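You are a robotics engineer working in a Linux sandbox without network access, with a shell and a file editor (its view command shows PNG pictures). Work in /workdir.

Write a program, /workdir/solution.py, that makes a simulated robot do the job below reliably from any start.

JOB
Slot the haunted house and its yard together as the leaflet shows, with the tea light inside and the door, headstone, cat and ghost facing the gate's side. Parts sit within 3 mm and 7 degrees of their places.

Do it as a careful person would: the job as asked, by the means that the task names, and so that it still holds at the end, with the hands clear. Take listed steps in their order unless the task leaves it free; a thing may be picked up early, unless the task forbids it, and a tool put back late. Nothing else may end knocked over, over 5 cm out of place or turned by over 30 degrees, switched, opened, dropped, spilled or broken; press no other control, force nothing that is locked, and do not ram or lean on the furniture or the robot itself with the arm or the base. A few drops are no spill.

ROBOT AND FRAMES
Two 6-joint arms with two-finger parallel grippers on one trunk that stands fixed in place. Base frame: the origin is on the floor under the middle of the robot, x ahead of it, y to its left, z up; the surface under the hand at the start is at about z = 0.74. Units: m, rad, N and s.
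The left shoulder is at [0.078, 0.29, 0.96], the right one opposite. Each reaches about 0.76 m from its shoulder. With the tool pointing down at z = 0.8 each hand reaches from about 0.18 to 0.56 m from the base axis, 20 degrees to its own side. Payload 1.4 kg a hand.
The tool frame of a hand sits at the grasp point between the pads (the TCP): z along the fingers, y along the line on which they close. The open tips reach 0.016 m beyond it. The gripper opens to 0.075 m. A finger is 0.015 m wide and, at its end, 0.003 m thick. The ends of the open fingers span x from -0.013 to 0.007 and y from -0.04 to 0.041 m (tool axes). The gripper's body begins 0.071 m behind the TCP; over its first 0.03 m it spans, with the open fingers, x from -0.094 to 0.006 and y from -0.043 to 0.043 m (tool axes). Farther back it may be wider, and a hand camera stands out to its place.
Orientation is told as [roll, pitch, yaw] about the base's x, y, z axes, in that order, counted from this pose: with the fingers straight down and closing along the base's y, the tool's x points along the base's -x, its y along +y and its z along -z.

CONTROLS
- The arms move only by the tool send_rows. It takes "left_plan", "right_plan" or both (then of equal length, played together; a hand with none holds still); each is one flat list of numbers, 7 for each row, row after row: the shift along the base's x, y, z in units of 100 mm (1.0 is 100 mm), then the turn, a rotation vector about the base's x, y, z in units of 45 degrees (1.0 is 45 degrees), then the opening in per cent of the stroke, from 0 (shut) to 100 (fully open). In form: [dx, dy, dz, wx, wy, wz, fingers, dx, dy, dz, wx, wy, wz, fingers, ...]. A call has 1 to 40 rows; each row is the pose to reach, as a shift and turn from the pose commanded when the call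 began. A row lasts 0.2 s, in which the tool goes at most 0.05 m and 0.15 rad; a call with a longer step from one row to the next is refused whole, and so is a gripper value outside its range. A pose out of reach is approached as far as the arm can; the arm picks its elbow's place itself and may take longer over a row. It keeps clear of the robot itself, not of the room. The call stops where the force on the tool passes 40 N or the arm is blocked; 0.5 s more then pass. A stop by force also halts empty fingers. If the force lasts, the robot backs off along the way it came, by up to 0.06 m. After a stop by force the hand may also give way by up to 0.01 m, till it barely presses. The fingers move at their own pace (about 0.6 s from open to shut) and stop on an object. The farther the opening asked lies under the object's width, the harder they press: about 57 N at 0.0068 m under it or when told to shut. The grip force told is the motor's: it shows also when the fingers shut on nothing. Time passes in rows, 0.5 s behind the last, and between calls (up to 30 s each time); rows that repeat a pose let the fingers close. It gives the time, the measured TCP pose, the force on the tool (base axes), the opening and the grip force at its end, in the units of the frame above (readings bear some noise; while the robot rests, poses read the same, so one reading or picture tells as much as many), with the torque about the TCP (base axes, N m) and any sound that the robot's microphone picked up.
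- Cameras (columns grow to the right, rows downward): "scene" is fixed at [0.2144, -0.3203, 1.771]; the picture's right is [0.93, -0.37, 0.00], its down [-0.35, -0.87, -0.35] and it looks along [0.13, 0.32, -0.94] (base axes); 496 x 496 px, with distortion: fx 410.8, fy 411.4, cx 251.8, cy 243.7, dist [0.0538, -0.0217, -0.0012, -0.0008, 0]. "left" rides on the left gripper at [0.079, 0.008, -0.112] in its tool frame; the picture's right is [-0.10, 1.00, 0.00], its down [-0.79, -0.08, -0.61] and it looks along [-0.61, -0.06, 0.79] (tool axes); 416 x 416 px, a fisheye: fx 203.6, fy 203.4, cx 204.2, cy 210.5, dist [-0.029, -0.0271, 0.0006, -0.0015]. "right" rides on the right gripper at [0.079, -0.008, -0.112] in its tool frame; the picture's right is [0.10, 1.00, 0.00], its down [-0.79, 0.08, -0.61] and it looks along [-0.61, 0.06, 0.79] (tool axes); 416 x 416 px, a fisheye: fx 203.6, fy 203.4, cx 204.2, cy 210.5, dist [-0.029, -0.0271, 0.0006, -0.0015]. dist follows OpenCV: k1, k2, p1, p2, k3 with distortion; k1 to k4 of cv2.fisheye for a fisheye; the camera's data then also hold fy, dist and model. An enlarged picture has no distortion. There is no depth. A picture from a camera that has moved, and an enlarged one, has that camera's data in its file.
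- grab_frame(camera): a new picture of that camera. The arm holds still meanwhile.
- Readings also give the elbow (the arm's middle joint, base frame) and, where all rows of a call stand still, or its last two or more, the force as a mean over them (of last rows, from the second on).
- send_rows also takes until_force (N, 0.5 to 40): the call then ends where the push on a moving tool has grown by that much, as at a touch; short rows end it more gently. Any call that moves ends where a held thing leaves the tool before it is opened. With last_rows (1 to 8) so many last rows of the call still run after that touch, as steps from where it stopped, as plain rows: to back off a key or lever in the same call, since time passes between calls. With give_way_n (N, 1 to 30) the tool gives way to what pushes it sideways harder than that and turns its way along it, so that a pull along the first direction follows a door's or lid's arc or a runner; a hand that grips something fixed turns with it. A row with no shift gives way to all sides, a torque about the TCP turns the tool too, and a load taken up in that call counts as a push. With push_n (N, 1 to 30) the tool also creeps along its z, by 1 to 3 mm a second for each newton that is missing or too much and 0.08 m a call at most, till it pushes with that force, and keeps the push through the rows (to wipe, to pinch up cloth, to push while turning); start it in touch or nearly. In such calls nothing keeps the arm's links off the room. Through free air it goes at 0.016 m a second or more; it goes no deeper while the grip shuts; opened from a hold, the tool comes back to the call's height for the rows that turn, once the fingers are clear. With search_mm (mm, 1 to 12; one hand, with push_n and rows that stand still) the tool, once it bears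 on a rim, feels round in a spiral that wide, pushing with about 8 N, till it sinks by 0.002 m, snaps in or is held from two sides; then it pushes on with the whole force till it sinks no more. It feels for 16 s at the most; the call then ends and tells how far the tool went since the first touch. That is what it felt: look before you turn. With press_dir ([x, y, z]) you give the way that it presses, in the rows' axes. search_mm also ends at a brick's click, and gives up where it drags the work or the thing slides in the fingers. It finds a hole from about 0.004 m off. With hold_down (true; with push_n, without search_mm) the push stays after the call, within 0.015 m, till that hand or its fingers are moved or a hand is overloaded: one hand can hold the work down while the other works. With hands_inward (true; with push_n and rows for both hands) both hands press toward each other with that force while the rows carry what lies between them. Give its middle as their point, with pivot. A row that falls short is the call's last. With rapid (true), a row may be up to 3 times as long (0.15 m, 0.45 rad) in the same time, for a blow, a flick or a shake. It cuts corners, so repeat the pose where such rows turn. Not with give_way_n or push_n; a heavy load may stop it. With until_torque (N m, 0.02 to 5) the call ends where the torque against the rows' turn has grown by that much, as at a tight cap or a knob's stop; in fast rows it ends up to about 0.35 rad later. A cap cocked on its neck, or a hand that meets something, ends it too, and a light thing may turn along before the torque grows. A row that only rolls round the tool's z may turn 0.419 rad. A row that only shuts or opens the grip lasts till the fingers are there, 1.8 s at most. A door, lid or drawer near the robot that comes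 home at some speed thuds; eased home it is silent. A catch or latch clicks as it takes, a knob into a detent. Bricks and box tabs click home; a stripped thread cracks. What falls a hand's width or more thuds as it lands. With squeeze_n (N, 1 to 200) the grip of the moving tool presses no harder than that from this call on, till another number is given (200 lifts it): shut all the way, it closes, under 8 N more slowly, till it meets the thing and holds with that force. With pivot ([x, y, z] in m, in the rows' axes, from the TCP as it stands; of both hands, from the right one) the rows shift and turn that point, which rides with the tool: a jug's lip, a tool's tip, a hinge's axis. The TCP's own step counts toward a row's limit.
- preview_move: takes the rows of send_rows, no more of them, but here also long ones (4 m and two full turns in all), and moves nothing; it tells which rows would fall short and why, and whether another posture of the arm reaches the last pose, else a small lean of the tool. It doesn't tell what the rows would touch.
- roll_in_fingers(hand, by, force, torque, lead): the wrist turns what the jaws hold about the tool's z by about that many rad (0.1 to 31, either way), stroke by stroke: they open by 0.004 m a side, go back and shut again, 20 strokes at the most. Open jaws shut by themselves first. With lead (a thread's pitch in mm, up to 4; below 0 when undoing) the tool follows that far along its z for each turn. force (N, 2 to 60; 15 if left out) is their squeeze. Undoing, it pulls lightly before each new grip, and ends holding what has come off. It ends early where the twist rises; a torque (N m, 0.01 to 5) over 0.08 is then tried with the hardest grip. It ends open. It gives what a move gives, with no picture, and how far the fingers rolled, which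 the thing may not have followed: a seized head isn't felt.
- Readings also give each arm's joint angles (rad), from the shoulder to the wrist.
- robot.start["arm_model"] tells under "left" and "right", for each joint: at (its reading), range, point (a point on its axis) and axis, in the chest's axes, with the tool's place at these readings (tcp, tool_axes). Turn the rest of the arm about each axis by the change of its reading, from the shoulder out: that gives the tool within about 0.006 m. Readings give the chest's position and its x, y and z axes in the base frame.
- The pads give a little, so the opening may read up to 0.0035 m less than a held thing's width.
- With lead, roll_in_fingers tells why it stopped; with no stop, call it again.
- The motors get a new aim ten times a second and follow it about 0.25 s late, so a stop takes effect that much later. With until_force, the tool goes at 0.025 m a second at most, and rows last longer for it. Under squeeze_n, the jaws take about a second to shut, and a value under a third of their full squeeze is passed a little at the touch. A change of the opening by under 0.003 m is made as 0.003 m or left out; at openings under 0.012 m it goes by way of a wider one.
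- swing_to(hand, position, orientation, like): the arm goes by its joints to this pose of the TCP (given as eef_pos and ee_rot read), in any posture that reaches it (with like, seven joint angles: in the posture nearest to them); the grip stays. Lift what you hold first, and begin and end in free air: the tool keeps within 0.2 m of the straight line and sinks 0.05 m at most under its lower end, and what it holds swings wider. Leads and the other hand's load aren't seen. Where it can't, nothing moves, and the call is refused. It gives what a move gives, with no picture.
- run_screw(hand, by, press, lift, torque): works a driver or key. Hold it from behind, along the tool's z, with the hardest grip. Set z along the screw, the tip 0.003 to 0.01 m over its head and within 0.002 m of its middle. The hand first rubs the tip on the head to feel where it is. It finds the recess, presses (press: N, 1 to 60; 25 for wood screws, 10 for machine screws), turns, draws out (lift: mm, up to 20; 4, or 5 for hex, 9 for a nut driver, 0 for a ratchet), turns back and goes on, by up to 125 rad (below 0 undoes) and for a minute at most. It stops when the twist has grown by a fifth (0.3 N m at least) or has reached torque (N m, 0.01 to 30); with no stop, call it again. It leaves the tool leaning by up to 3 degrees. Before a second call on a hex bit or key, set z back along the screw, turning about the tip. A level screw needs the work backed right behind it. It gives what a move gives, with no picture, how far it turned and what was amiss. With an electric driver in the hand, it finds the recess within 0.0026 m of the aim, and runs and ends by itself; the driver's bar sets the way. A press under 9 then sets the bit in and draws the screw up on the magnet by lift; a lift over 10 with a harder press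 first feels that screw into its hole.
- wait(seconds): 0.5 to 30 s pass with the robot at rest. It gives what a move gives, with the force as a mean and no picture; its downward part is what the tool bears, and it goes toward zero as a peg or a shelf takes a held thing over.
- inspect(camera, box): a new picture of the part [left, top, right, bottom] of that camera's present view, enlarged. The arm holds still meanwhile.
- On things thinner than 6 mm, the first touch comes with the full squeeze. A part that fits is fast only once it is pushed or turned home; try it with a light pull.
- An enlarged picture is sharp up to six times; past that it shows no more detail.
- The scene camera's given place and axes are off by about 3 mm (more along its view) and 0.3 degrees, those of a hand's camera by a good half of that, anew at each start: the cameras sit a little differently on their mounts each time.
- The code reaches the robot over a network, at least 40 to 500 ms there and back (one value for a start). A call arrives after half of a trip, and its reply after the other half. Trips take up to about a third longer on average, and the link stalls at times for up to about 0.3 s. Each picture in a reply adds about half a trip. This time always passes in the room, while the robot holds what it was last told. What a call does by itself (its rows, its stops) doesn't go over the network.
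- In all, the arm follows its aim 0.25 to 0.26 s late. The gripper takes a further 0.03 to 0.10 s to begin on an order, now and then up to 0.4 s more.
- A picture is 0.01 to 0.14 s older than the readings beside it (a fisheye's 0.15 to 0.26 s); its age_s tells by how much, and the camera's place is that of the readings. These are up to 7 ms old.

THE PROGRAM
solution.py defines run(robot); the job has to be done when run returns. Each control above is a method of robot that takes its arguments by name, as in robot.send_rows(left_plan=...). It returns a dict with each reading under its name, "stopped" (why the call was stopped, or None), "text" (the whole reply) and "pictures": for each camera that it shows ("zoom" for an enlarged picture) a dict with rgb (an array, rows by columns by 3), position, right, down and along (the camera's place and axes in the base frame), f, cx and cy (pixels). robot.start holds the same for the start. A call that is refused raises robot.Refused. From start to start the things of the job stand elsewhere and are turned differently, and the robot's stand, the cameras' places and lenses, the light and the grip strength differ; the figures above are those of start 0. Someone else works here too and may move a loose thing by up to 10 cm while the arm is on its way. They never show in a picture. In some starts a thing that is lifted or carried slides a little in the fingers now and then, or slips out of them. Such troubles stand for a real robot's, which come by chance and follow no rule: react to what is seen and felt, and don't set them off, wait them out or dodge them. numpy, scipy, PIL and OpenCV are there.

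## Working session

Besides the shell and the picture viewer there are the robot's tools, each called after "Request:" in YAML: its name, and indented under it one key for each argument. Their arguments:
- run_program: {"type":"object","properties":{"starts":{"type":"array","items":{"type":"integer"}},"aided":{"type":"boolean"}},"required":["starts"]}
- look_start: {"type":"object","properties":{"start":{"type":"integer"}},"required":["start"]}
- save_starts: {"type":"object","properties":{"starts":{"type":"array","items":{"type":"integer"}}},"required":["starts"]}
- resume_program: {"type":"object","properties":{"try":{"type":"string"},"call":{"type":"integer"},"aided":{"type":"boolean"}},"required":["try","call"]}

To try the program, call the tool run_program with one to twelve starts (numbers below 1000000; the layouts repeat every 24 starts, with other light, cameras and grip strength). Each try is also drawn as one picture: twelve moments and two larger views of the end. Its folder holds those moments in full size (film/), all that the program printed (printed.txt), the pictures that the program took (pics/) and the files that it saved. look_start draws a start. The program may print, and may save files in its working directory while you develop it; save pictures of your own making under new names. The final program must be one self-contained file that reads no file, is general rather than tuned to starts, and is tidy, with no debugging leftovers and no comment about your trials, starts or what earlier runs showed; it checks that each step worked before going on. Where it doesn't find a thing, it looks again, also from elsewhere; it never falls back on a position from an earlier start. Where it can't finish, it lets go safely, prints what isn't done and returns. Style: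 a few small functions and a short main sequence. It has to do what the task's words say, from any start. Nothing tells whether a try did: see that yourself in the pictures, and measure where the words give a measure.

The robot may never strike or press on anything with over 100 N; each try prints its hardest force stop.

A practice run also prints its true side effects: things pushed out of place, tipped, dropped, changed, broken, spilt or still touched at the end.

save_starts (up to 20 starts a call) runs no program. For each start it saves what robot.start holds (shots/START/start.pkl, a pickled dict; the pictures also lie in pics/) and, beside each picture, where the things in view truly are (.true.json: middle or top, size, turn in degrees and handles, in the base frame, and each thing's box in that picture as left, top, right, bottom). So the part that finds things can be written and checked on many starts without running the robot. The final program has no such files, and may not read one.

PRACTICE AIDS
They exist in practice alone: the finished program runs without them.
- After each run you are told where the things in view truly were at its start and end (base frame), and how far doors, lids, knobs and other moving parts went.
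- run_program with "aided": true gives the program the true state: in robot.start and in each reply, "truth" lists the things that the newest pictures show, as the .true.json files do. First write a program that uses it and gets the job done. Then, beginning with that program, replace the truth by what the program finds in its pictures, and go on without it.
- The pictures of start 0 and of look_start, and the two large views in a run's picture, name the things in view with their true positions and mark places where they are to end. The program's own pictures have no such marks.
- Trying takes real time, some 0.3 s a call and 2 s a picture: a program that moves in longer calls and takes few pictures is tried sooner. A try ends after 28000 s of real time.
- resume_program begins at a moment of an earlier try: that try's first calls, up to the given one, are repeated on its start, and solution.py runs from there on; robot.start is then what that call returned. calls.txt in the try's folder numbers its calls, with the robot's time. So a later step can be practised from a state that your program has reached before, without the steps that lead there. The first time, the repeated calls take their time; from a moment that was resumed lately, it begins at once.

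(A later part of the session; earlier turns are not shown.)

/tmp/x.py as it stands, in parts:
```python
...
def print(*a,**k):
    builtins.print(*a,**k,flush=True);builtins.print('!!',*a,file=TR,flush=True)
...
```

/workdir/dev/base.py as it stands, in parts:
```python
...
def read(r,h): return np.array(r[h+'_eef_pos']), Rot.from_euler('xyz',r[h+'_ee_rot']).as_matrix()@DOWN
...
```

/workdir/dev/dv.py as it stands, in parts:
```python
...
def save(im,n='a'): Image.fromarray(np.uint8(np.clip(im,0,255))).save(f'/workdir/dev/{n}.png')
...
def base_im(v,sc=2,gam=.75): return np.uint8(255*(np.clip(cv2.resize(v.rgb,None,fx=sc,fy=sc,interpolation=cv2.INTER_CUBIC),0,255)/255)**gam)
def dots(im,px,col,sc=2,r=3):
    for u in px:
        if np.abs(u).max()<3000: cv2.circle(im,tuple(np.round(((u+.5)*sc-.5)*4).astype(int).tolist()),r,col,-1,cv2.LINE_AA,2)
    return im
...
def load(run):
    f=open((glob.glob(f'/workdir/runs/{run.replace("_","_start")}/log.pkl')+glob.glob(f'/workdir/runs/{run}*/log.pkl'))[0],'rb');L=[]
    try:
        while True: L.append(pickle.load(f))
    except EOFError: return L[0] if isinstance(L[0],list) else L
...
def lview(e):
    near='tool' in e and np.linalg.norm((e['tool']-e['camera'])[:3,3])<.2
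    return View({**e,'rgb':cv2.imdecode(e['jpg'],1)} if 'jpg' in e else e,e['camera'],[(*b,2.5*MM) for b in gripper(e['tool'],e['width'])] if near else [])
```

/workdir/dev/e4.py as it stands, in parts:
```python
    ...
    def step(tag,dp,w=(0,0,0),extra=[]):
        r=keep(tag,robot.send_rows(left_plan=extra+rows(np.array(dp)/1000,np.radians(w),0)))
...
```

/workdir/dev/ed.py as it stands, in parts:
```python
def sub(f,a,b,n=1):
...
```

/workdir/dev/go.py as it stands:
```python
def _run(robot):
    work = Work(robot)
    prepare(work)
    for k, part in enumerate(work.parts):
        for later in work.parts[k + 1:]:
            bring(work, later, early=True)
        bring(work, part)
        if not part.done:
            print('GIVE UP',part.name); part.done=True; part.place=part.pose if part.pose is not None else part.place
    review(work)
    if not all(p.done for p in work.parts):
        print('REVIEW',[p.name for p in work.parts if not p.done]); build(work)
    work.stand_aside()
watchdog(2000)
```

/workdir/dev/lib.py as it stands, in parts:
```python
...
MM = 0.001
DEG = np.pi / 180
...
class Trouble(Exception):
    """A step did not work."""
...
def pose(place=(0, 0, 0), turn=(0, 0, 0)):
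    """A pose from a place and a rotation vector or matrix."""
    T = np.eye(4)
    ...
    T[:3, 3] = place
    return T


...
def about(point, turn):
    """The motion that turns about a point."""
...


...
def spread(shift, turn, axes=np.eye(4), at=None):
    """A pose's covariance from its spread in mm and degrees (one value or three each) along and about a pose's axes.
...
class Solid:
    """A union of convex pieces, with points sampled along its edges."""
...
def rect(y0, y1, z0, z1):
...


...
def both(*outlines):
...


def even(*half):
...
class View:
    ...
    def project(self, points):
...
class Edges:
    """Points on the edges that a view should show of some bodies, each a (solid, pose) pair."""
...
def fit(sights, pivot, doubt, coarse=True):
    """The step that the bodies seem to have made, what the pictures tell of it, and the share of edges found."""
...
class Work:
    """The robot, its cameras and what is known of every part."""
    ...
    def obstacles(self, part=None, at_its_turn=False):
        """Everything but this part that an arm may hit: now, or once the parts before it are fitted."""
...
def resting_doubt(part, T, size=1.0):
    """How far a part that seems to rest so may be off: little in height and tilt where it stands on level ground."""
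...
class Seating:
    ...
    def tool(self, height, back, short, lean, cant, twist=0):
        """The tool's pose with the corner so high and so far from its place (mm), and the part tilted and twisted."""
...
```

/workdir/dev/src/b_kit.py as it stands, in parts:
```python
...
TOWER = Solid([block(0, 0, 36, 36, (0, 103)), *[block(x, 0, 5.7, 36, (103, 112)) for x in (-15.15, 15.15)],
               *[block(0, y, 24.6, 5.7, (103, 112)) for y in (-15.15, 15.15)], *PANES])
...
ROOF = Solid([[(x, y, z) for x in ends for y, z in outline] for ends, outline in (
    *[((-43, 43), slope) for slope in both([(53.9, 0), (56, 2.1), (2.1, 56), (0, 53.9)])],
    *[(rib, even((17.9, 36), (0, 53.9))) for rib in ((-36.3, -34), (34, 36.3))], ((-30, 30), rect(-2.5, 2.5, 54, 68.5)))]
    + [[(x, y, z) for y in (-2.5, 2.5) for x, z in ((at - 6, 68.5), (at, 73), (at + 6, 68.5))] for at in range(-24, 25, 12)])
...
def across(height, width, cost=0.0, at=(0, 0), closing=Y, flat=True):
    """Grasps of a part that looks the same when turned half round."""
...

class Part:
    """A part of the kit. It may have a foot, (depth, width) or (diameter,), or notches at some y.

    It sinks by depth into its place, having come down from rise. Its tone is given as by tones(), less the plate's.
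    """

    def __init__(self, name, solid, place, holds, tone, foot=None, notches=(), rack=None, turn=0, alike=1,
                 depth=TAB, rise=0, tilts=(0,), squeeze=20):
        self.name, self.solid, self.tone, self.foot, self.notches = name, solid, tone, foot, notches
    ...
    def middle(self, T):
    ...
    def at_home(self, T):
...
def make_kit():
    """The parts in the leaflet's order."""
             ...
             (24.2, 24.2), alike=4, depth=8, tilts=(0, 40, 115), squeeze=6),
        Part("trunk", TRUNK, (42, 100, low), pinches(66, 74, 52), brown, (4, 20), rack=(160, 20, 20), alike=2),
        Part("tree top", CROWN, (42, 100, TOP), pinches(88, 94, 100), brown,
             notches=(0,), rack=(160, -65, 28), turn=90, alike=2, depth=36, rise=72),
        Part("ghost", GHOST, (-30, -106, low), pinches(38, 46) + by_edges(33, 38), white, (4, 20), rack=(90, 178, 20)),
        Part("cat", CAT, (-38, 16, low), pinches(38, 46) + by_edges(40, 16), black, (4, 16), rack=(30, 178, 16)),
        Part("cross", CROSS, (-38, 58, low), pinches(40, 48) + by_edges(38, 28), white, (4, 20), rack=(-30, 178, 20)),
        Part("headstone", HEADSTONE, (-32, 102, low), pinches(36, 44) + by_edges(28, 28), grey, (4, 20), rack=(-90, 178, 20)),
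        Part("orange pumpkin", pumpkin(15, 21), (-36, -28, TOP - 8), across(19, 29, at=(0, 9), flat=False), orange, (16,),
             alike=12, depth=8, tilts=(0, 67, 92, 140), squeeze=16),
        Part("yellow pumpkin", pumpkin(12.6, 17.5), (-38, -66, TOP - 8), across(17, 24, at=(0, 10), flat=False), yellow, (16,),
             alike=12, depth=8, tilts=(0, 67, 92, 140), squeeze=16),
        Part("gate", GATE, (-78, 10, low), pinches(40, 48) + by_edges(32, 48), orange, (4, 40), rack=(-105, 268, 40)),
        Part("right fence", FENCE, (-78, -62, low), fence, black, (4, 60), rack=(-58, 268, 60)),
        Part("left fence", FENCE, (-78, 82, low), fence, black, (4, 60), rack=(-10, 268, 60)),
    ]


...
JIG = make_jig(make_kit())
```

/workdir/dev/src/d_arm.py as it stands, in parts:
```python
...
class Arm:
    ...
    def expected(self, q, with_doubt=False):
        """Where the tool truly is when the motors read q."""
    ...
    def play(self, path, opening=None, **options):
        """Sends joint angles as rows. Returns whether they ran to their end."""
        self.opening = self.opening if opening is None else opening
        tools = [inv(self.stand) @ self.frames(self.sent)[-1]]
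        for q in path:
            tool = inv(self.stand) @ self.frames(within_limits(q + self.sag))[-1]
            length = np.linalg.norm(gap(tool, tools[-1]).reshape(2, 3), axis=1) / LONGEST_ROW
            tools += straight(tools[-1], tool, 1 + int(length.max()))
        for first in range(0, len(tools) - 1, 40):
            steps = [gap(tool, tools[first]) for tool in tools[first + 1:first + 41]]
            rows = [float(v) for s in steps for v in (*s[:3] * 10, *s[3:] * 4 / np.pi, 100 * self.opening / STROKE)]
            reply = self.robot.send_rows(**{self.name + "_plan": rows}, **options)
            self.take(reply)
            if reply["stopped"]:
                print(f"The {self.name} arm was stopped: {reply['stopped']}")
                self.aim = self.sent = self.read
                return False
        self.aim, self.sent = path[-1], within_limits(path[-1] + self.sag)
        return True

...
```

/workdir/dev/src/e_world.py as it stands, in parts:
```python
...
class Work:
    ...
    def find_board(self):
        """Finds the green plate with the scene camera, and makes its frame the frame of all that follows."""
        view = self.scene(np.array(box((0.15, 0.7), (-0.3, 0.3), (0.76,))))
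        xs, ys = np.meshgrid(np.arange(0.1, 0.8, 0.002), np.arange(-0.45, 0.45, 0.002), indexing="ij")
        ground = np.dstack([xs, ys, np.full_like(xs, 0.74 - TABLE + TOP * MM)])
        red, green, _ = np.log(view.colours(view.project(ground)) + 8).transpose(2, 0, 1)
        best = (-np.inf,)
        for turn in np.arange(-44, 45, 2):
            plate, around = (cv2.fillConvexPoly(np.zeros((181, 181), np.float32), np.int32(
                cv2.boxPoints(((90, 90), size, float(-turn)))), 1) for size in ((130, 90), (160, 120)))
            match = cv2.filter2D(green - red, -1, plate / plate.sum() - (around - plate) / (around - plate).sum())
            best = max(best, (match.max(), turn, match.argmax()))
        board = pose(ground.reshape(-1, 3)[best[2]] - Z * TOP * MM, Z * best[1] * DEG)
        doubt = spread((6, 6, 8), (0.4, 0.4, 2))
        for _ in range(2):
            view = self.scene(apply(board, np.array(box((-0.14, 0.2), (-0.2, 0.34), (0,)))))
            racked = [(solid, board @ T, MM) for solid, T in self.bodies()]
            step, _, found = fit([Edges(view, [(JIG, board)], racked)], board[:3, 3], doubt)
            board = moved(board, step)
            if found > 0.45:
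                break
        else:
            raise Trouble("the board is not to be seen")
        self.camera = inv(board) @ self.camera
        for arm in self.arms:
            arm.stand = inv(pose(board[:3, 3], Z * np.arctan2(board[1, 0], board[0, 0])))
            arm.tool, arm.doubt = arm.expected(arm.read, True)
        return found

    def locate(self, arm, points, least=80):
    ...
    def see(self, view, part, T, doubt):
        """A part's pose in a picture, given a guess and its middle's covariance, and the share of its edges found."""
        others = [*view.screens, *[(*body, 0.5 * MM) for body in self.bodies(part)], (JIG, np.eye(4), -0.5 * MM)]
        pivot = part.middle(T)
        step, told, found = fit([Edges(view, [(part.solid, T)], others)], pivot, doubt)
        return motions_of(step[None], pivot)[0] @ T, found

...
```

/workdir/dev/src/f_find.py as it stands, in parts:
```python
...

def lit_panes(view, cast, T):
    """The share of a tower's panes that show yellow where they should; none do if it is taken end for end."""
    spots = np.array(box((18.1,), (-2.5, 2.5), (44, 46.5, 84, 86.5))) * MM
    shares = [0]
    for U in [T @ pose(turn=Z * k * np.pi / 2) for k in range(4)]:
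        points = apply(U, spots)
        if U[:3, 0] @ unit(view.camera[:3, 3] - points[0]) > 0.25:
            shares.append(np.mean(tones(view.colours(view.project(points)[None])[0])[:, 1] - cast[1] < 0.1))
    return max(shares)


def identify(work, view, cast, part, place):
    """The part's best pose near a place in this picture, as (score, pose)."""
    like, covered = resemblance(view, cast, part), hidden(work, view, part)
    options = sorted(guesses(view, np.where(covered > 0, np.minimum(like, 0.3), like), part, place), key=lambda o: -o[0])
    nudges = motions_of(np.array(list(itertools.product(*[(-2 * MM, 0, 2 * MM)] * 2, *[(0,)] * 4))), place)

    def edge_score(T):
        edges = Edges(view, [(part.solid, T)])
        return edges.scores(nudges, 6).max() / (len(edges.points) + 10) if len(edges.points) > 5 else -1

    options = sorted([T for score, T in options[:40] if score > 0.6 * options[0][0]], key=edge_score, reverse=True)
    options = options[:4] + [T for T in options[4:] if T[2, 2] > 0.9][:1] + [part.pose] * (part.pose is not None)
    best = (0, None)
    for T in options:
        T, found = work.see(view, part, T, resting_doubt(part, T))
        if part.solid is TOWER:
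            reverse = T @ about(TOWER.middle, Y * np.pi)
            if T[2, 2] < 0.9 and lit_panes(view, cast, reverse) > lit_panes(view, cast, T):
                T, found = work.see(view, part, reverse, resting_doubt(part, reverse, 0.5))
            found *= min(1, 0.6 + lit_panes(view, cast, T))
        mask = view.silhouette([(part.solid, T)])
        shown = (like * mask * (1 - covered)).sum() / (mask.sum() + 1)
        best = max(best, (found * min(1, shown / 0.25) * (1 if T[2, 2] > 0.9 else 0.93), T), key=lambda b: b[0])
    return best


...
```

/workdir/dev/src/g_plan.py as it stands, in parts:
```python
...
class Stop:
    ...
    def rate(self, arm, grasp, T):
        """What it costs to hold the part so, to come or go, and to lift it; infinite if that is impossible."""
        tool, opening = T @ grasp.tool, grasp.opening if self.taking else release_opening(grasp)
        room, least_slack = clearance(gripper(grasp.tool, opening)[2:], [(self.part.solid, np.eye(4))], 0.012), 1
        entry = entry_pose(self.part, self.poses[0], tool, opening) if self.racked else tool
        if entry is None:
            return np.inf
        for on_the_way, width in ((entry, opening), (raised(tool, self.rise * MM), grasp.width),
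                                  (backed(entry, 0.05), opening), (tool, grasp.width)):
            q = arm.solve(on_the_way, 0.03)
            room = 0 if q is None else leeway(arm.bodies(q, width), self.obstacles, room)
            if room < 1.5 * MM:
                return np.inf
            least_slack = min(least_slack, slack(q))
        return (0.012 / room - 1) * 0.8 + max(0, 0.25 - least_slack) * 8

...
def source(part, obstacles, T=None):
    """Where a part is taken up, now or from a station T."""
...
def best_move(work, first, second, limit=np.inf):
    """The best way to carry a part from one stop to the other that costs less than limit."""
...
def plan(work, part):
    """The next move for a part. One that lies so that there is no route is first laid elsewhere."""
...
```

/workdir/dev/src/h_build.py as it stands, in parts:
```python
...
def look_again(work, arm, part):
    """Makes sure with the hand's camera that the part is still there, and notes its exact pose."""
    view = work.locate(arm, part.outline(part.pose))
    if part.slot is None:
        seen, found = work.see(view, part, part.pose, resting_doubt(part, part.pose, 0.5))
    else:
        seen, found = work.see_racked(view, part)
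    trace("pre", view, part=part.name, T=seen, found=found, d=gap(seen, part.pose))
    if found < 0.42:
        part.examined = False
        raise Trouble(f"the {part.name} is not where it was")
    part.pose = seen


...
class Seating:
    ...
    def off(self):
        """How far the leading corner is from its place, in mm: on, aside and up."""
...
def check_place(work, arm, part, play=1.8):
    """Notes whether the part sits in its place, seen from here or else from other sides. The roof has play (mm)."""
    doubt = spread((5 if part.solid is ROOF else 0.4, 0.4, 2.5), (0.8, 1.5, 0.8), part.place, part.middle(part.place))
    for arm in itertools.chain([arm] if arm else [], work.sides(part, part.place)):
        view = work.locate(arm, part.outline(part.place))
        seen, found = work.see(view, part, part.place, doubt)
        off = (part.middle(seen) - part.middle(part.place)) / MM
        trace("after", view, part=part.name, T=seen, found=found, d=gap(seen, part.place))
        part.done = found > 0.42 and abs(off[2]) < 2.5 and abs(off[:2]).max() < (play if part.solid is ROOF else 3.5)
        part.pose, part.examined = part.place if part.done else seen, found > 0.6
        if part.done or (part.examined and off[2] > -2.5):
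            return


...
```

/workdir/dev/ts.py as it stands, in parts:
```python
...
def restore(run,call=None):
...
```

```bash
cd /workdir/dev; python3 - <<'E'
from ed import sub
sub('b_kit.py','''class Part:''','''def round_about(height, width, depth):
    """Grasps of a round part across its axis and, for tight places, at a slant to it."""
    square = across(height, width, at=(0, depth), flat=False)
    return square + [g._replace(tool=about(Z * height * MM, X * slant * DEG) @ g.tool, cost=g.cost + 6.5 + abs(slant) / 20)
                     for slant in (-40, -25, 25, 40) for g in square if g.tool[2, 2] < 0.5]


class Part:''')
sub('b_kit.py','across(19, 29, at=(0, 9), flat=False)','round_about(19, 29, 9)')
sub('b_kit.py','across(17, 24, at=(0, 10), flat=False)','round_about(17, 24, 10)')
sub('g_plan.py','''        if entry is None:
            return np.inf
''','''        if entry is None or (abs(grasp.tool[2, 1]) > 0.1 and self.part.at_home(T)):  # a slanting grasp is too rough to fit with
            return np.inf
''')
E
./x.sh go.py; cat > t.py <<'E'
from ts import *
w,P=restore('026_42');p=P['orange pumpkin']
L=load('026_42')
for i in (22,19,5):
    p.pose=L[i]['T'];p.done=False;p.place=make_kit()[14].place
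    t=time.time();here=source(p,w.obstacles(p));m=best_move(w,here,here);print(m.cost,m.grasp and np.round((m.start@m.grasp.tool)[:3,1:3].T,2).tolist(),m.grasp and m.grasp.cost,time.time()-t)
    if m.arm: t=time.time();m=plan(w,p);print(m.cost,m.arm and (m.goal[:3,3],m.goal[2,2],m.grasp.cost),time.time()-t)
E
timeout 300 python3 t.py
```

```text
(no output)
```

```bash
cd /workdir/dev; cat > t.py <<'E'
from ts import *
w,P=restore('026_42');p=P['orange pumpkin']
L=load('026_42')
for i in (22,19,5):
    p.pose=L[i]['T'];p.done=False;p.place=make_kit()[14].place
    t=time.time();here=source(p,w.obstacles(p));m=best_move(w,here,here);print(m.cost,m.grasp and np.round((m.start@m.grasp.tool)[:3,1:3].T,2).tolist(),m.grasp and m.grasp.cost,time.time()-t,flush=True)
E
timeout 40 python3 -u t.py
```

```text
17.955799188287763 [[-0.57, 0.73, 0.37], [-0.49, 0.06, -0.87]] 12.201101650408509 1.894061803817749
14.33853738564443 [[0.68, 0.74, -0.0], [-0.46, 0.42, -0.78]] 12.201101650408509 1.8138799667358398
5.936606185714717 [[-0.11, 0.99, 0.05], [-0.58, -0.02, -0.82]] 4.569261296800629 0.3448314666748047
```

```bash
cd /workdir/dev; cat > t.py <<'E'
from ts import *
import lib
w,P=restore('026_42');p=P['orange pumpkin']
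L=load('026_42')
p.pose=L[22]['T'];p.done=False;p.place=make_kit()[14].place
bm=lib.best_move;n=[0];t0=time.time()
def b(work,a,c,limit=np.inf):
    t=time.time();m=bm(work,a,c,limit);n[0]+=1
    if n[0]<8 or m.arm or n[0]%20==0: print(n[0],round(time.time()-t0,1),np.round(a.poses[0][:3,3]*1000),np.round(c.poses[0][:3,3]*1000),round(c.poses[0][2,2],1),round(m.cost,1),round(time.time()-t,2),flush=True)
    return m
lib.best_move=b
print(plan(w,p).cost)
E
timeout 30 python3 -u t.py | head -40
```

```text
1 1.8 [-140. -333.   -1.] [-36. -28.   5.] 1.0 inf 1.75
2 3.5 [-140. -333.   -1.] [-140. -333.   -1.] 0.5 18.0 1.76
3 3.5 [-140. -333.   -1.] [ -25. -235.    0.] 1.0 inf 0.0
4 3.5 [-140. -333.   -1.] [ -25. -285.    0.] 1.0 inf 0.0
5 3.6 [-140. -333.   -1.] [  30. -235.    0.] 1.0 inf 0.0
6 3.6 [-140. -333.   -1.] [  30. -285.    0.] 1.0 inf 0.0
7 3.6 [-140. -333.   -1.] [  85. -235.    0.] 1.0 inf 0.0
20 3.6 [-140. -333.   -1.] [ -25. -185.    0.] 1.0 inf 0.0
23 4.0 [-140. -333.   -1.] [  -9. -235.    7.] 0.4 16.0 0.06
26 7.3 [-140. -333.   -1.] [ -39. -293.    7.] 0.4 15.6 0.03
28 8.2 [-140. -333.   -1.] [ -33. -299.    7.] 0.4 15.6 0.03
30 8.2 [-140. -333.   -1.] [ -25. -301.    7.] 0.4 16.0 0.04
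32 8.3 [-140. -333.   -1.] [ -17. -299.    7.] 0.4 16.0 0.05
34 8.3 [-140. -333.   -1.] [ -11. -293.    7.] 0.4 16.0 0.06
36 8.4 [-140. -333.   -1.] [  -9. -285.    7.] 0.4 16.0 0.06
38 8.4 [-140. -333.   -1.] [ -11. -277.    7.] 0.4 16.0 0.05
40 8.5 [-140. -333.   -1.] [ -17. -271.    7.] 0.4 15.7 0.06
42 8.6 [-140. -333.   -1.] [ -25. -269.    7.] 0.4 16.1 0.04
44 8.6 [-140. -333.   -1.] [ -33. -271.    7.] 0.4 18.3 0.02
46 8.6 [-140. -333.   -1.] [ -39. -277.    7.] 0.4 18.3 0.02
48 8.6 [-140. -333.   -1.] [  14. -235.    7.] 0.4 19.8 0.02
50 8.7 [-140. -333.   -1.] [  16. -243.    7.] 0.4 15.7 0.03
52 8.7 [-140. -333.   -1.] [  30. -251.    7.] 0.4 16.0 0.02
54 8.7 [-140. -333.   -1.] [  44. -243.    7.] 0.4 16.0 0.04
56 8.8 [-140. -333.   -1.] [  46. -235.    7.] 0.4 17.2 0.05
58 8.8 [-140. -333.   -1.] [  44. -227.    7.] 0.4 19.5 0.04
60 8.8 [-140. -333.   -1.] [  16. -227.    7.] 0.4 18.3 0.02
62 8.9 [-140. -333.   -1.] [  14. -285.    7.] 0.4 18.0 0.02
64 8.9 [-140. -333.   -1.] [  16. -293.    7.] 0.4 15.6 0.03
66 8.9 [-140. -333.   -1.] [  22. -299.    7.] 0.4 15.6 0.02
68 8.9 [-140. -333.   -1.] [  30. -301.    7.] 0.4 16.0 0.02
70 9.0 [-140. -333.   -1.] [  38. -299.    7.] 0.4 16.0 0.05
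72 9.0 [-140. -333.   -1.] [  44. -293.    7.] 0.4 16.2 0.04
74 9.1 [-140. -333.   -1.] [  46. -285.    7.] 0.4 16.9 0.05
76 9.1 [-140. -333.   -1.] [  44. -277.    7.] 0.4 16.5 0.04
78 9.2 [-140. -333.   -1.] [  38. -271.    7.] 0.4 16.1 0.04
80 9.2 [-140. -333.   -1.] [  30. -269.    7.] 0.4 16.1 0.04
82 9.2 [-140. -333.   -1.] [  22. -271.    7.] 0.4 18.3 0.02
84 9.2 [-140. -333.   -1.] [  16. -277.    7.] 0.4 18.4 0.02
87 9.3 [-140. -333.   -1.] [  71. -243.    7.] 0.4 15.7 0.03Traceback (most recent call last):
  File "/workdir/dev/t.py", line 12, in <module>
    print(plan(w,p).cost)
          ~~~~^^^^^
  File "/workdir/dev/lib.py", line 1361, in plan
    move, now = route(work, part), part.pose
                ~~~~~^^^^^^^^^^^^
  File "/workdir/dev/lib.py", line 1356, in route
    return min(direct, detour(work, part, direct.cost - 2 * (direct.cost < EASY)), key=lambda move: move.cost)
                       ~~~~~~^^^^^^^^^^^^^^^^^^^^^^^^^^^^^^^^^^^^^^^^^^^^^^^^^^^^
  File "/workdir/dev/lib.py", line 1342, in detour
    first = best_move(work, here, Stop(part, part.turns(T), here.obstacles, 20, False), limit)
  File "/workdir/dev/t.py", line 9, in b
    if n[0]<8 or m.arm or n[0]%20==0: print(n[0],round(time.time()-t0,1),np.round(a.poses[0][:3,3]*1000),np.round(c.poses[0][:3,3]*1000),round(c.poses[0][2,2],1),round(m.cost,1),round(time.time()-t,2),flush=True)
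                                      ~~~~~^^^^^^^^^^^^^^^^^^^^^^^^^^^^^^^^^^^^^^^^^^^^^^^^^^^^^^^^^^^^^^^^^^^^^^^^^^^^^^^^^^^^^^^^^^^^^^^^^^^^^^^^^^^^^^^^^^^^^^^^^^^^^^^^^^^^^^^^^^^^^^^^^^^^^^^^^^^^^^^^^^^^^^^^^
BrokenPipeError: [Errno 32] Broken pipe
```

```bash
cd /workdir/dev; cat > t.py <<'E'
from ts import *
w,P=restore('026_42',461);p=P['orange pumpkin']
L=load('026_42')
for i in (22,19):
    p.pose=L[i]['T'];p.done=False;p.place=make_kit()[14].place
    t=time.time();m=plan(w,p);print(m.cost,m.arm and (m.goal[:3,3],m.goal[2,2],m.grasp.cost),time.time()-t,flush=True)
E
timeout 45 python3 -u t.py | head -40
```

```text
18.528581005585053 (array([-0.039, -0.293,  0.007]), np.float64(0.3907311284892737), np.float64(12.201101650408509)) 4.620514392852783
16.718045897865302 (array([-0.033, -0.299,  0.007]), np.float64(0.3907311284892737), np.float64(12.201101650408509)) 6.014927625656128
```

```bash
cd /workdir/dev; cat > t.py <<'E'
from dv import *
import os
K={p.name:p for p in make_kit()};p=K['tower']
def see(v,e,T,doubt):
    others=[*v.screens,*[(K[n].solid,U,.5*MM) for n,U in e['poses'].items() if U is not None and n!='tower'],(JIG,np.eye(4),-.5*MM)]
    piv=p.middle(T);step,_,f=fit([Edges(v,[(TOWER,T)],others)],piv,doubt);return f
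for run in ('026_35','025_11','026_42','024_5','024_7','025_17','025_4','026_30'):
    L=load(run);o=run+':'
    for i,e in enumerate(L):
        if e['tag'] in('spot','pre','after') and e['part']=='tower' and e.get('score',e.get('found'))>.45:
            v=lview(e);T=e['T'];f=e.get('score',e.get('found'))
            fs=[see(v,e,U,resting_doubt(p,U)) for U in [T@about(Z*z*MM,Y*np.pi) for z in(56,62.2)]]
            o+=f" [{i}{e['tag'][0]} u{T[2,2]:.0f} {f:.2f}/{fs[0]:.2f}/{fs[1]:.2f}]"
    print(o,flush=True)
E
timeout 100 python3 -u t.py | head -40
```

```text
026_35: [2s u0 0.86/0.71/0.64] [12s u0 0.85/0.70/0.70] [19s u-0 0.56/0.94/0.93] [20s u-0 0.49/0.49/0.47] [25p u0 0.52/0.83/0.92] [48p u0 0.49/0.76/0.90] [49p u0 0.57/0.81/0.96] [80p u1 0.74/0.95/0.94] [81p u1 0.75/0.96/0.96] [85a u1 0.67/0.92/0.83]
025_11: [2s u0 0.90/0.71/0.72] [10s u0 0.86/0.70/0.70] [11p u0 0.83/0.62/0.63] [16p u0 0.86/0.66/0.66] [17p u0 0.92/0.70/0.70] [116s u1 0.54/0.71/0.63] [117s u0 0.74/0.95/0.96] [118p u-0 0.67/0.88/0.88] [119p u-0 0.75/0.94/0.94] [121p u1 0.73/0.95/0.95] [122p u1 0.77/0.96/0.96] [126a u1 0.69/0.92/0.82]
026_42: [2s u0 0.88/0.68/0.67] [10s u0 0.83/0.65/0.59] [11p u0 0.91/0.72/0.71] [12p u0 0.86/0.65/0.65] [62p u0 0.84/0.81/0.77] [63p u-0 0.88/0.75/0.78] [67a u1 0.90/0.80/0.76]
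024_5: [2s u0 0.90/0.72/0.71] [11s u0 0.85/0.67/0.68] [33p u0 0.89/0.54/0.56] [34p u0 0.88/0.54/0.54] [64p u0 0.98/0.81/0.81] [65p u-0 0.89/0.81/0.78] [69a u1 0.84/0.63/0.62]
024_7: [2s u-0 0.90/0.75/0.75] [17s u0 0.77/0.67/0.68] [18p u0 0.93/0.83/0.82] [19p u0 0.90/0.78/0.82] [66p u-0 0.91/0.81/0.68] [67p u-0 0.91/0.80/0.75] [71a u1 0.95/0.73/0.75]
025_17: [2s u-0 0.65/0.67/0.61] [6s u1 0.48/0.38/0.38] [12s u0 0.68/0.52/0.56] [17p u0 0.88/0.70/0.61] [18p u0 0.87/0.69/0.53] [74p u0 0.96/0.82/0.83] [75p u0 0.96/0.84/0.81] [79a u1 0.87/0.68/0.70]
025_4: [2s u0 0.90/0.83/0.76] [8s u0 0.81/0.70/0.70] [9p u0 0.91/0.83/0.82] [10p u0 0.88/0.78/0.76] [52p u0 0.84/0.84/0.78] [53p u-0 0.92/0.83/0.85] [57a u1 0.90/0.76/0.79]
026_30: [2s u0 0.70/0.59/0.59] [8s u0 0.79/0.60/0.59] [9p u0 0.86/0.75/0.76] [10p u0 0.84/0.77/0.69] [54p u-0 0.92/0.80/0.81] [55p u0 0.96/0.89/0.90] [59a u1 0.94/0.86/0.83]
```

```bash
cd /workdir/dev; python3 - <<'E'
from ed import sub
sub('f_find.py','''        T, found = work.see(view, part, T, resting_doubt(part, T))
        if part.solid is TOWER:
            reverse = T @ about(TOWER.middle, Y * np.pi)
            if T[2, 2] < 0.9 and lit_panes(view, cast, reverse) > lit_panes(view, cast, T):
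                T, found = work.see(view, part, reverse, resting_doubt(part, reverse, 0.5))
            found *=''','''        T, found = see_either_way(work, view, part, T, resting_doubt(part, T))
        if part.solid is TOWER:
            found *=''')
sub('f_find.py','''def lit_panes(view, cast, T):
    """The share of a tower's panes that show yellow where they should; none do if it is taken end for end."""''','''def see_either_way(work, view, part, T, doubt):
    """Like Work.see, but tries the tower end for end too, since it looks much the same so."""
    seen, found = work.see(view, part, T, doubt)
    if part.solid is TOWER and found > 0.3:
        reverse = seen @ about(Z * 59 * MM, Y * np.pi)
        reverse, found_reverse = work.see(view, part, reverse, resting_doubt(part, reverse))
        if found_reverse > found + 0.1:
            return reverse, found_reverse
    return seen, found


def lit_panes(view, cast, T):
    """The share of the tower's panes that show yellow where they should."""''')
sub('h_build.py','''        seen, found = work.see(view, part, part.pose, resting_doubt(part, part.pose, 0.5))''','''        seen, found = see_either_way(work, view, part, part.pose, resting_doubt(part, part.pose, 0.5))''')
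sub('h_build.py','''    if found < 0.42:
        part.examined = False''','''    if found < 0.42 or seen[:3, 2] @ part.pose[:3, 2] < 0:
        part.examined = False''')
sub('h_build.py','''        seen, found = work.see(view, part, part.place, doubt)
''','''        seen, found = see_either_way(work, view, part, part.place, doubt)
''')
sub('h_build.py','''        part.done = found > 0.42 and abs(off[2]) < 2.5 and abs(off[:2]).max() < (play if part.solid is ROOF else 3.5)
''','''        near = abs(off[2]) < 2.5 and abs(off[:2]).max() < (play if part.solid is ROOF else 3.5)
        part.done = found > 0.42 and near and seen[2, 2] > np.cos(6 * DEG)
''')
E
./x.sh go.py; grep -h -E "review.*roof" ../runs/026*/trace.txt; grep -h -A1 -B9 -E "after.*#7[39] " ../runs/026_start35/trace.txt | cut -c1-140 | head -30; for s in 24 30 33 34 35 39 40 42; do awk '/MOVE.*part=roof/{f=1} f&&/ (end|after) /{print} /after/{f=0}' ../runs/026_start$s/trace.txt | cut -c1-60 | tr '\n' '|'; echo; done
```

```text
1017 c529 review #128 part=roof shown=452 found=0.84 off=2
1107 c576 review #130 part=roof shown=303 found=0.76 off=0.85
1235 c551 review #143 part=roof shown=384 found=0.75 off=0.32
 960 c535 review #128 part=roof shown=311 found=0.75 off=0.38
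1852 c903 review #204 part=roof shown=434 found=0.75 off=0.75
 950 c530 review #130 part=roof shown=450 found=0.79 off=2
1040 c579 review #144 part=roof shown=303 found=0.75 off=1.4
1161 c556 review #130 part=roof shown=301 found=0.74 off=0.65
 756 c266 hover  -0.2   0.8  -0.8  -0.1   0.3   0.2 way=1,0,0 side=0,1,0 tilt=-11,0
 757 c267 stage  -5.6  -1.4   7.3  -0.2 -10.8  -0.2 s=h7.9 b5.0 l1.0 c1.0
 758 c268 stage   2.5   1.0   9.6   0.3 -11.6  -0.3 s=h7.9 l1.0 c1.0 o0.4
 761 c269 stage   1.0  -0.1   3.6  -0.0  -0.2  -0.2 s=h3.0 c1.0
 763 c270 stage  -0.9  -1.0  -0.7  -0.1   0.1  -0.1 s=b1.0 c1.0 d1.5
 764 c271 stage  -0.6  -0.9  -1.5   0.1  -0.1   0.2 s=h-0.7 b1.0 c1.0 d0.5
 765 c272 slid?  -0.8   0.5  -6.1   0.0   0.1  -0.1 found=0.82 was=0.75
 765 c272 hold   -3.4   0.8  -1.0  -0.1  -1.1   0.1 #72 cam 0.94 0.6 found=0.75 width=0.0032
 765 c272 end    -0.1  -0.4  -1.9   0.2  -0.4   0.1
 767 c275 after  -2.6   0.1  -0.8   0.2  -0.2  -0.3 #73 cam 0.93 0.4 found=0.85
 767 c275 MOVE  part=roof arm=right cost=0.099 z=0,0,-1 at=0,0,75 w=5 to=38,10,59
--
 779 c286 hold    0.0   0.5   0.0   0.0   0.1  -0.0 #77 cam 0.95 0.8 found=0.88 width=0.0032
 779 c286 hover   0.6   1.2  -0.5   0.1  -0.1  -0.0 way=1,0,0 side=0,1,0 tilt=-11,0
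 781 c287 stage  -5.7   0.4   8.4  -0.1 -10.9   0.1 s=h7.9 b5.0 l1.0 c1.0
 783 c288 stage   3.4   1.6   7.4  -0.0 -11.8   0.1 s=h7.9 l1.0 c1.0 o0.4
 787 c289 stage   1.4   1.1   2.7  -0.2  -0.4   0.1 s=h3.0 c1.0
 789 c290 stage   0.2   0.2  -0.5  -0.1  -0.3  -0.2 s=b1.4 c1.0 d1.5
 791 c291 stage  -0.7   0.5  -1.3  -0.1  -0.2   0.2 s=h-0.5 b1.4 c1.0 d0.5
 791 c292 hold    0.1   0.6  -0.0  -0.0   0.0  -0.0 #78 cam 0.94 0.9 found=0.86 width=0.0032
 791 c292 end    -0.1  -0.1  -0.8  -0.0  -0.2   0.2
 793 c295 after  -0.2  -0.2  -0.9   0.3  -0.1   0.1 #79 cam 0.93 0.3 found=0.82
 793 c295 MOVE  part=tower arm=right cost=0.065 z=0,0,-1 at=0,0,96 w=36 to=45,-84,4
 516 c211 end    -1.2   0.1  -0.1   0.3  -0.3   0.2| 518 c214 after  -0.5   0.0  -0.4   0.3  -0.1   0.2 #52 cam |
 592 c241 end     1.4   0.1  -0.7   0.1  -0.1  -0.1| 594 c244 after   1.0  -0.0  -0.9   0.3  -0.2  -0.3 #53 cam |
 783 c241 end    -0.0   0.2  -0.2  -0.1   0.1   0.3| 785 c244 after   1.5   0.1  -0.5   0.1  -0.2   0.4 #69 cam |
 459 c209 end    -0.5   0.5   0.2   0.3  -0.1   0.1| 461 c212 after   0.5   0.3  -0.5   0.2  -0.2   0.1 #46 cam |
 765 c272 end    -0.1  -0.4  -1.9   0.2  -0.4   0.1| 767 c275 after  -2.6   0.1  -0.8   0.2  -0.2  -0.3 #73 cam | 791 c292 end    -0.1  -0.1  -0.8  -0.0  -0.2   0.2| 793 c295 after  -0.2  -0.2  -0.9   0.3  -0.1   0.1 #79 cam |
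 458 c207 end    -1.7   0.1  -0.1  -0.1  -0.0   0.2| 460 c210 after  -1.2  -0.0  -0.7   0.2  -0.4   0.0 #46 cam |
 461 c206 end    -0.2   0.5  -0.2  -0.1  -0.1   0.1| 463 c209 after   0.4   0.3  -0.5   0.2  -0.1  -0.0 #46 cam |
 622 c253 end    -0.0   0.2  -0.0   0.1  -0.2   0.2| 624 c256 after   0.2   0.1  -0.6   0.2  -0.1   0.3 #61 cam |
```

```bash
cd /workdir/dev; cat > t.py <<'E'
from dv import *
K={p.name:p for p in make_kit()};p=K['roof']
truth={24:-1.7,30:0,33:-.5,34:0,35:-1,39:-2,40:-1.5,42:-1}
E={s:[e for e in load(f'026_{s}') if e['tag']=='after' and e['part']=='roof'][-1] for s in truth}
V={s:lview(e) for s,e in E.items()}
def roof(Lh,C=30,dz=0):
    return Solid([[(x, y, z) for x in ends for y, z in outline] for ends, outline in (
    *[((-Lh, Lh), slope) for slope in both([(53.9, 0), (56, 2.1), (2.1, 56), (0, 53.9)])],
    *[(rib, even((17.9, 36), (0, 53.9))) for rib in ((-36.3, -34), (34, 36.3))], ((-C, C), rect(-2.5, 2.5, 54, 68.5)))]
    + [[(x, y, z) for y in (-2.5, 2.5) for x, z in ((at - 6, 68.5), (at, 73), (at + 6, 68.5))] for at in range(-24, 25, 12)])
for Lh in (41,42,43,44):
    S=roof(Lh);o=[]
    for s,e in E.items():
        v=V[s];others=[*v.screens,*[(K[n].solid,U,.5*MM) for n,U in e['poses'].items() if U is not None and n!='roof']]
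        piv=p.middle(p.place);step,_,f=fit([Edges(v,[(S,p.place)],others)],piv,spread((5,.4,2.5),(.8,1.5,.8)))
        o.append([step[0]/MM-truth[s],step[2]/MM,f])
    print(Lh,np.mean(o,0),np.std(o,0))
e=E[33];v=V[33];im=base_im(v,2.4);save(dots(im,v.project(Edges(v,[(ROOF,e['T'])],v.screens).points),(255,0,255),2.4,3))
E
timeout 100 python3 -u t.py | head -40
```

```text
41 [-0.304 -0.342  0.678] [1.177 0.48  0.129]
42 [ 0.092 -0.182  0.716] [0.838 0.758 0.109]
43 [ 0.782 -0.579  0.772] [0.812 0.232 0.121]
44 [ 1.341 -1.035  0.744] [0.943 0.538 0.099]
```

View /workdir/dev/a.png

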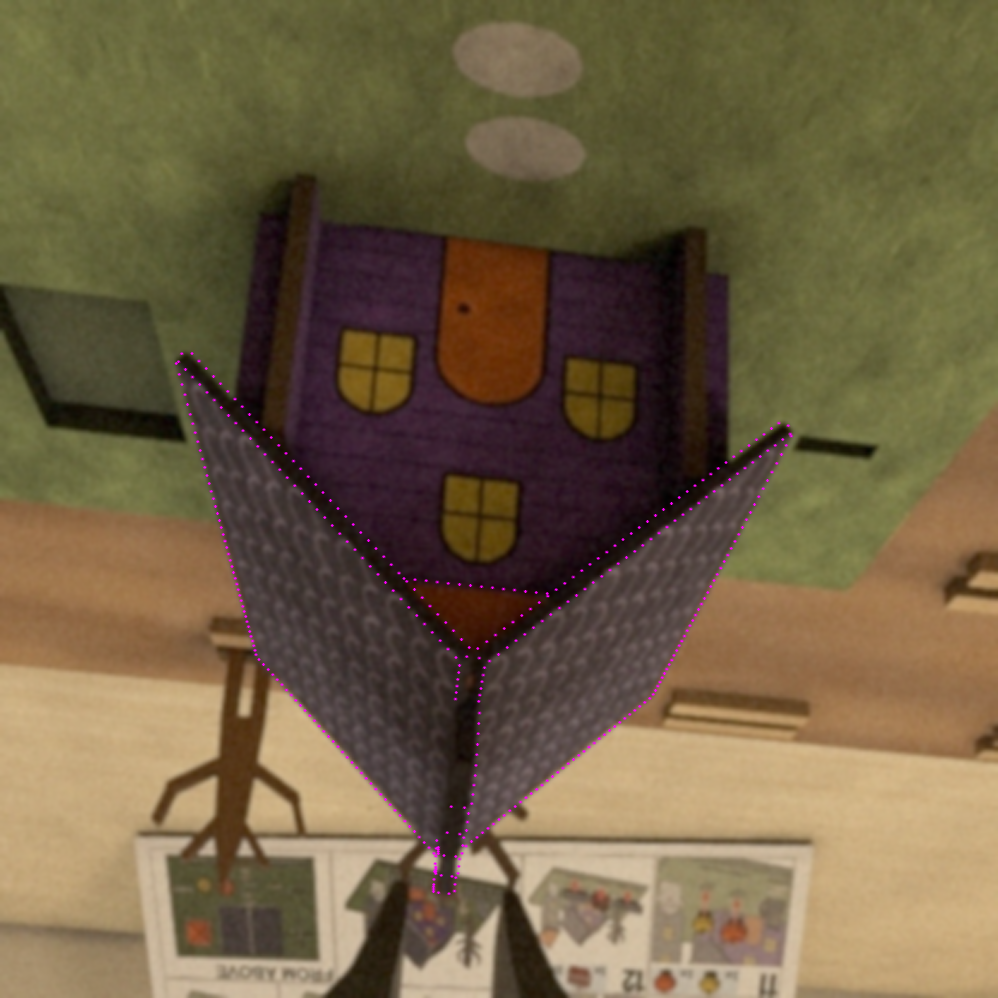

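```bash
cd /workdir/dev; python3 - <<'E'
from ed import sub
sub('b_kit.py','((-43, 43), slope)','((-42.5, 42.5), slope)')
sub('e_world.py','''            arm.tool, arm.doubt = arm.expected(arm.read, True)
        return found
''','''            arm.tool, arm.doubt = arm.expected(arm.read, True)
''')
sub('d_arm.py','''            reply = self.robot.send_rows(**{self.name + "_plan": rows}, **options)
''','''            try:
                reply = self.robot.send_rows(**{self.name + "_plan": rows}, **options)
            except self.robot.Refused as refusal:
                raise Trouble(f"a move was refused: {refusal}") from refusal
''')
sub('e_world.py','step, told, found = fit([Edges(view, [(part.solid, T)], others)], pivot, doubt)','step, _, found = fit([Edges(view, [(part.solid, T)], others)], pivot, doubt)')
E
cat build.py
```

```text
"""Concatenates src/*.py; `from build import *` gives the library for experiments."""
import glob, sys
def text(): return ''.join(open(f).read() for f in sorted(glob.glob('/workdir/dev/src/*.py')))
if __name__=='__main__':
    open('/workdir/dev/lib.py','w').write(text())
    if len(sys.argv)>1: open('/workdir/solution.py','w').write(text()+(open(sys.argv[1]).read() if sys.argv[1]!='final' else ''))
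```

```bash
cd /workdir/dev; cat > build.py <<'E'
"""Concatenates src/*.py; 'final' strips the tracing."""
import ast, glob, sys
def text(): return ''.join(open(f).read() for f in sorted(glob.glob('/workdir/dev/src/*.py')))
def final():
    t=text();lines=t.split('\n');drop=set()
    for n in ast.walk(ast.parse(t)):
        if isinstance(n,ast.Expr) and isinstance(n.value,ast.Call) and getattr(n.value.func,'id','')=='trace':
            drop|=set(range(n.lineno-1,n.end_lineno))
    return '\n'.join(l for k,l in enumerate(lines) if k not in drop and not l.strip().startswith(('miss = ','view.found, view.step')))
if __name__=='__main__':
    open('/workdir/dev/lib.py','w').write(text())
    if len(sys.argv)>1: open('/workdir/solution.py','w').write(final() if sys.argv[1]=='final' else text()+open(sys.argv[1]).read())
E
python3 build.py final; cd ..; python3 -c "import solution"; grep -n -i -E "trace|debug|open\(|pickle|start [0-9]" solution.py; (python3 -m pyflakes solution.py 2>&1 || true) | head; awk 'length>125' solution.py | wc -l; wc -l solution.py
python3 - <<'E'
import ast,re
t=open('/workdir/solution.py').read();tree=ast.parse(t)
names=[n.name for n in ast.walk(tree) if isinstance(n,(ast.FunctionDef,ast.ClassDef))]+[x.id for n in tree.body if isinstance(n,ast.Assign) for tt in n.targets for x in ast.walk(tt) if isinstance(x,ast.Name)]
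print('unused',[n for n in names if len(re.findall(r'\b'+n+r'\b',t))<2])
for f in ast.walk(tree):
    if isinstance(f,ast.FunctionDef):
        st={n.id for n in ast.walk(f) if isinstance(n,ast.Name) and isinstance(n.ctx,ast.Store)}|{a.arg for a in f.args.args}
        ld={n.id for n in ast.walk(f) if isinstance(n,ast.Name) and isinstance(n.ctx,ast.Load)}
        if st-ld-{'_','self'}: print(f.name,st-ld-{'_','self'})
E
```

```text
34:    sin, cos = np.linalg.norm(axis), (np.trace(R) - 1) / 2
python3.13: No module named pyflakes
7
1851 solution.py
unused []
```

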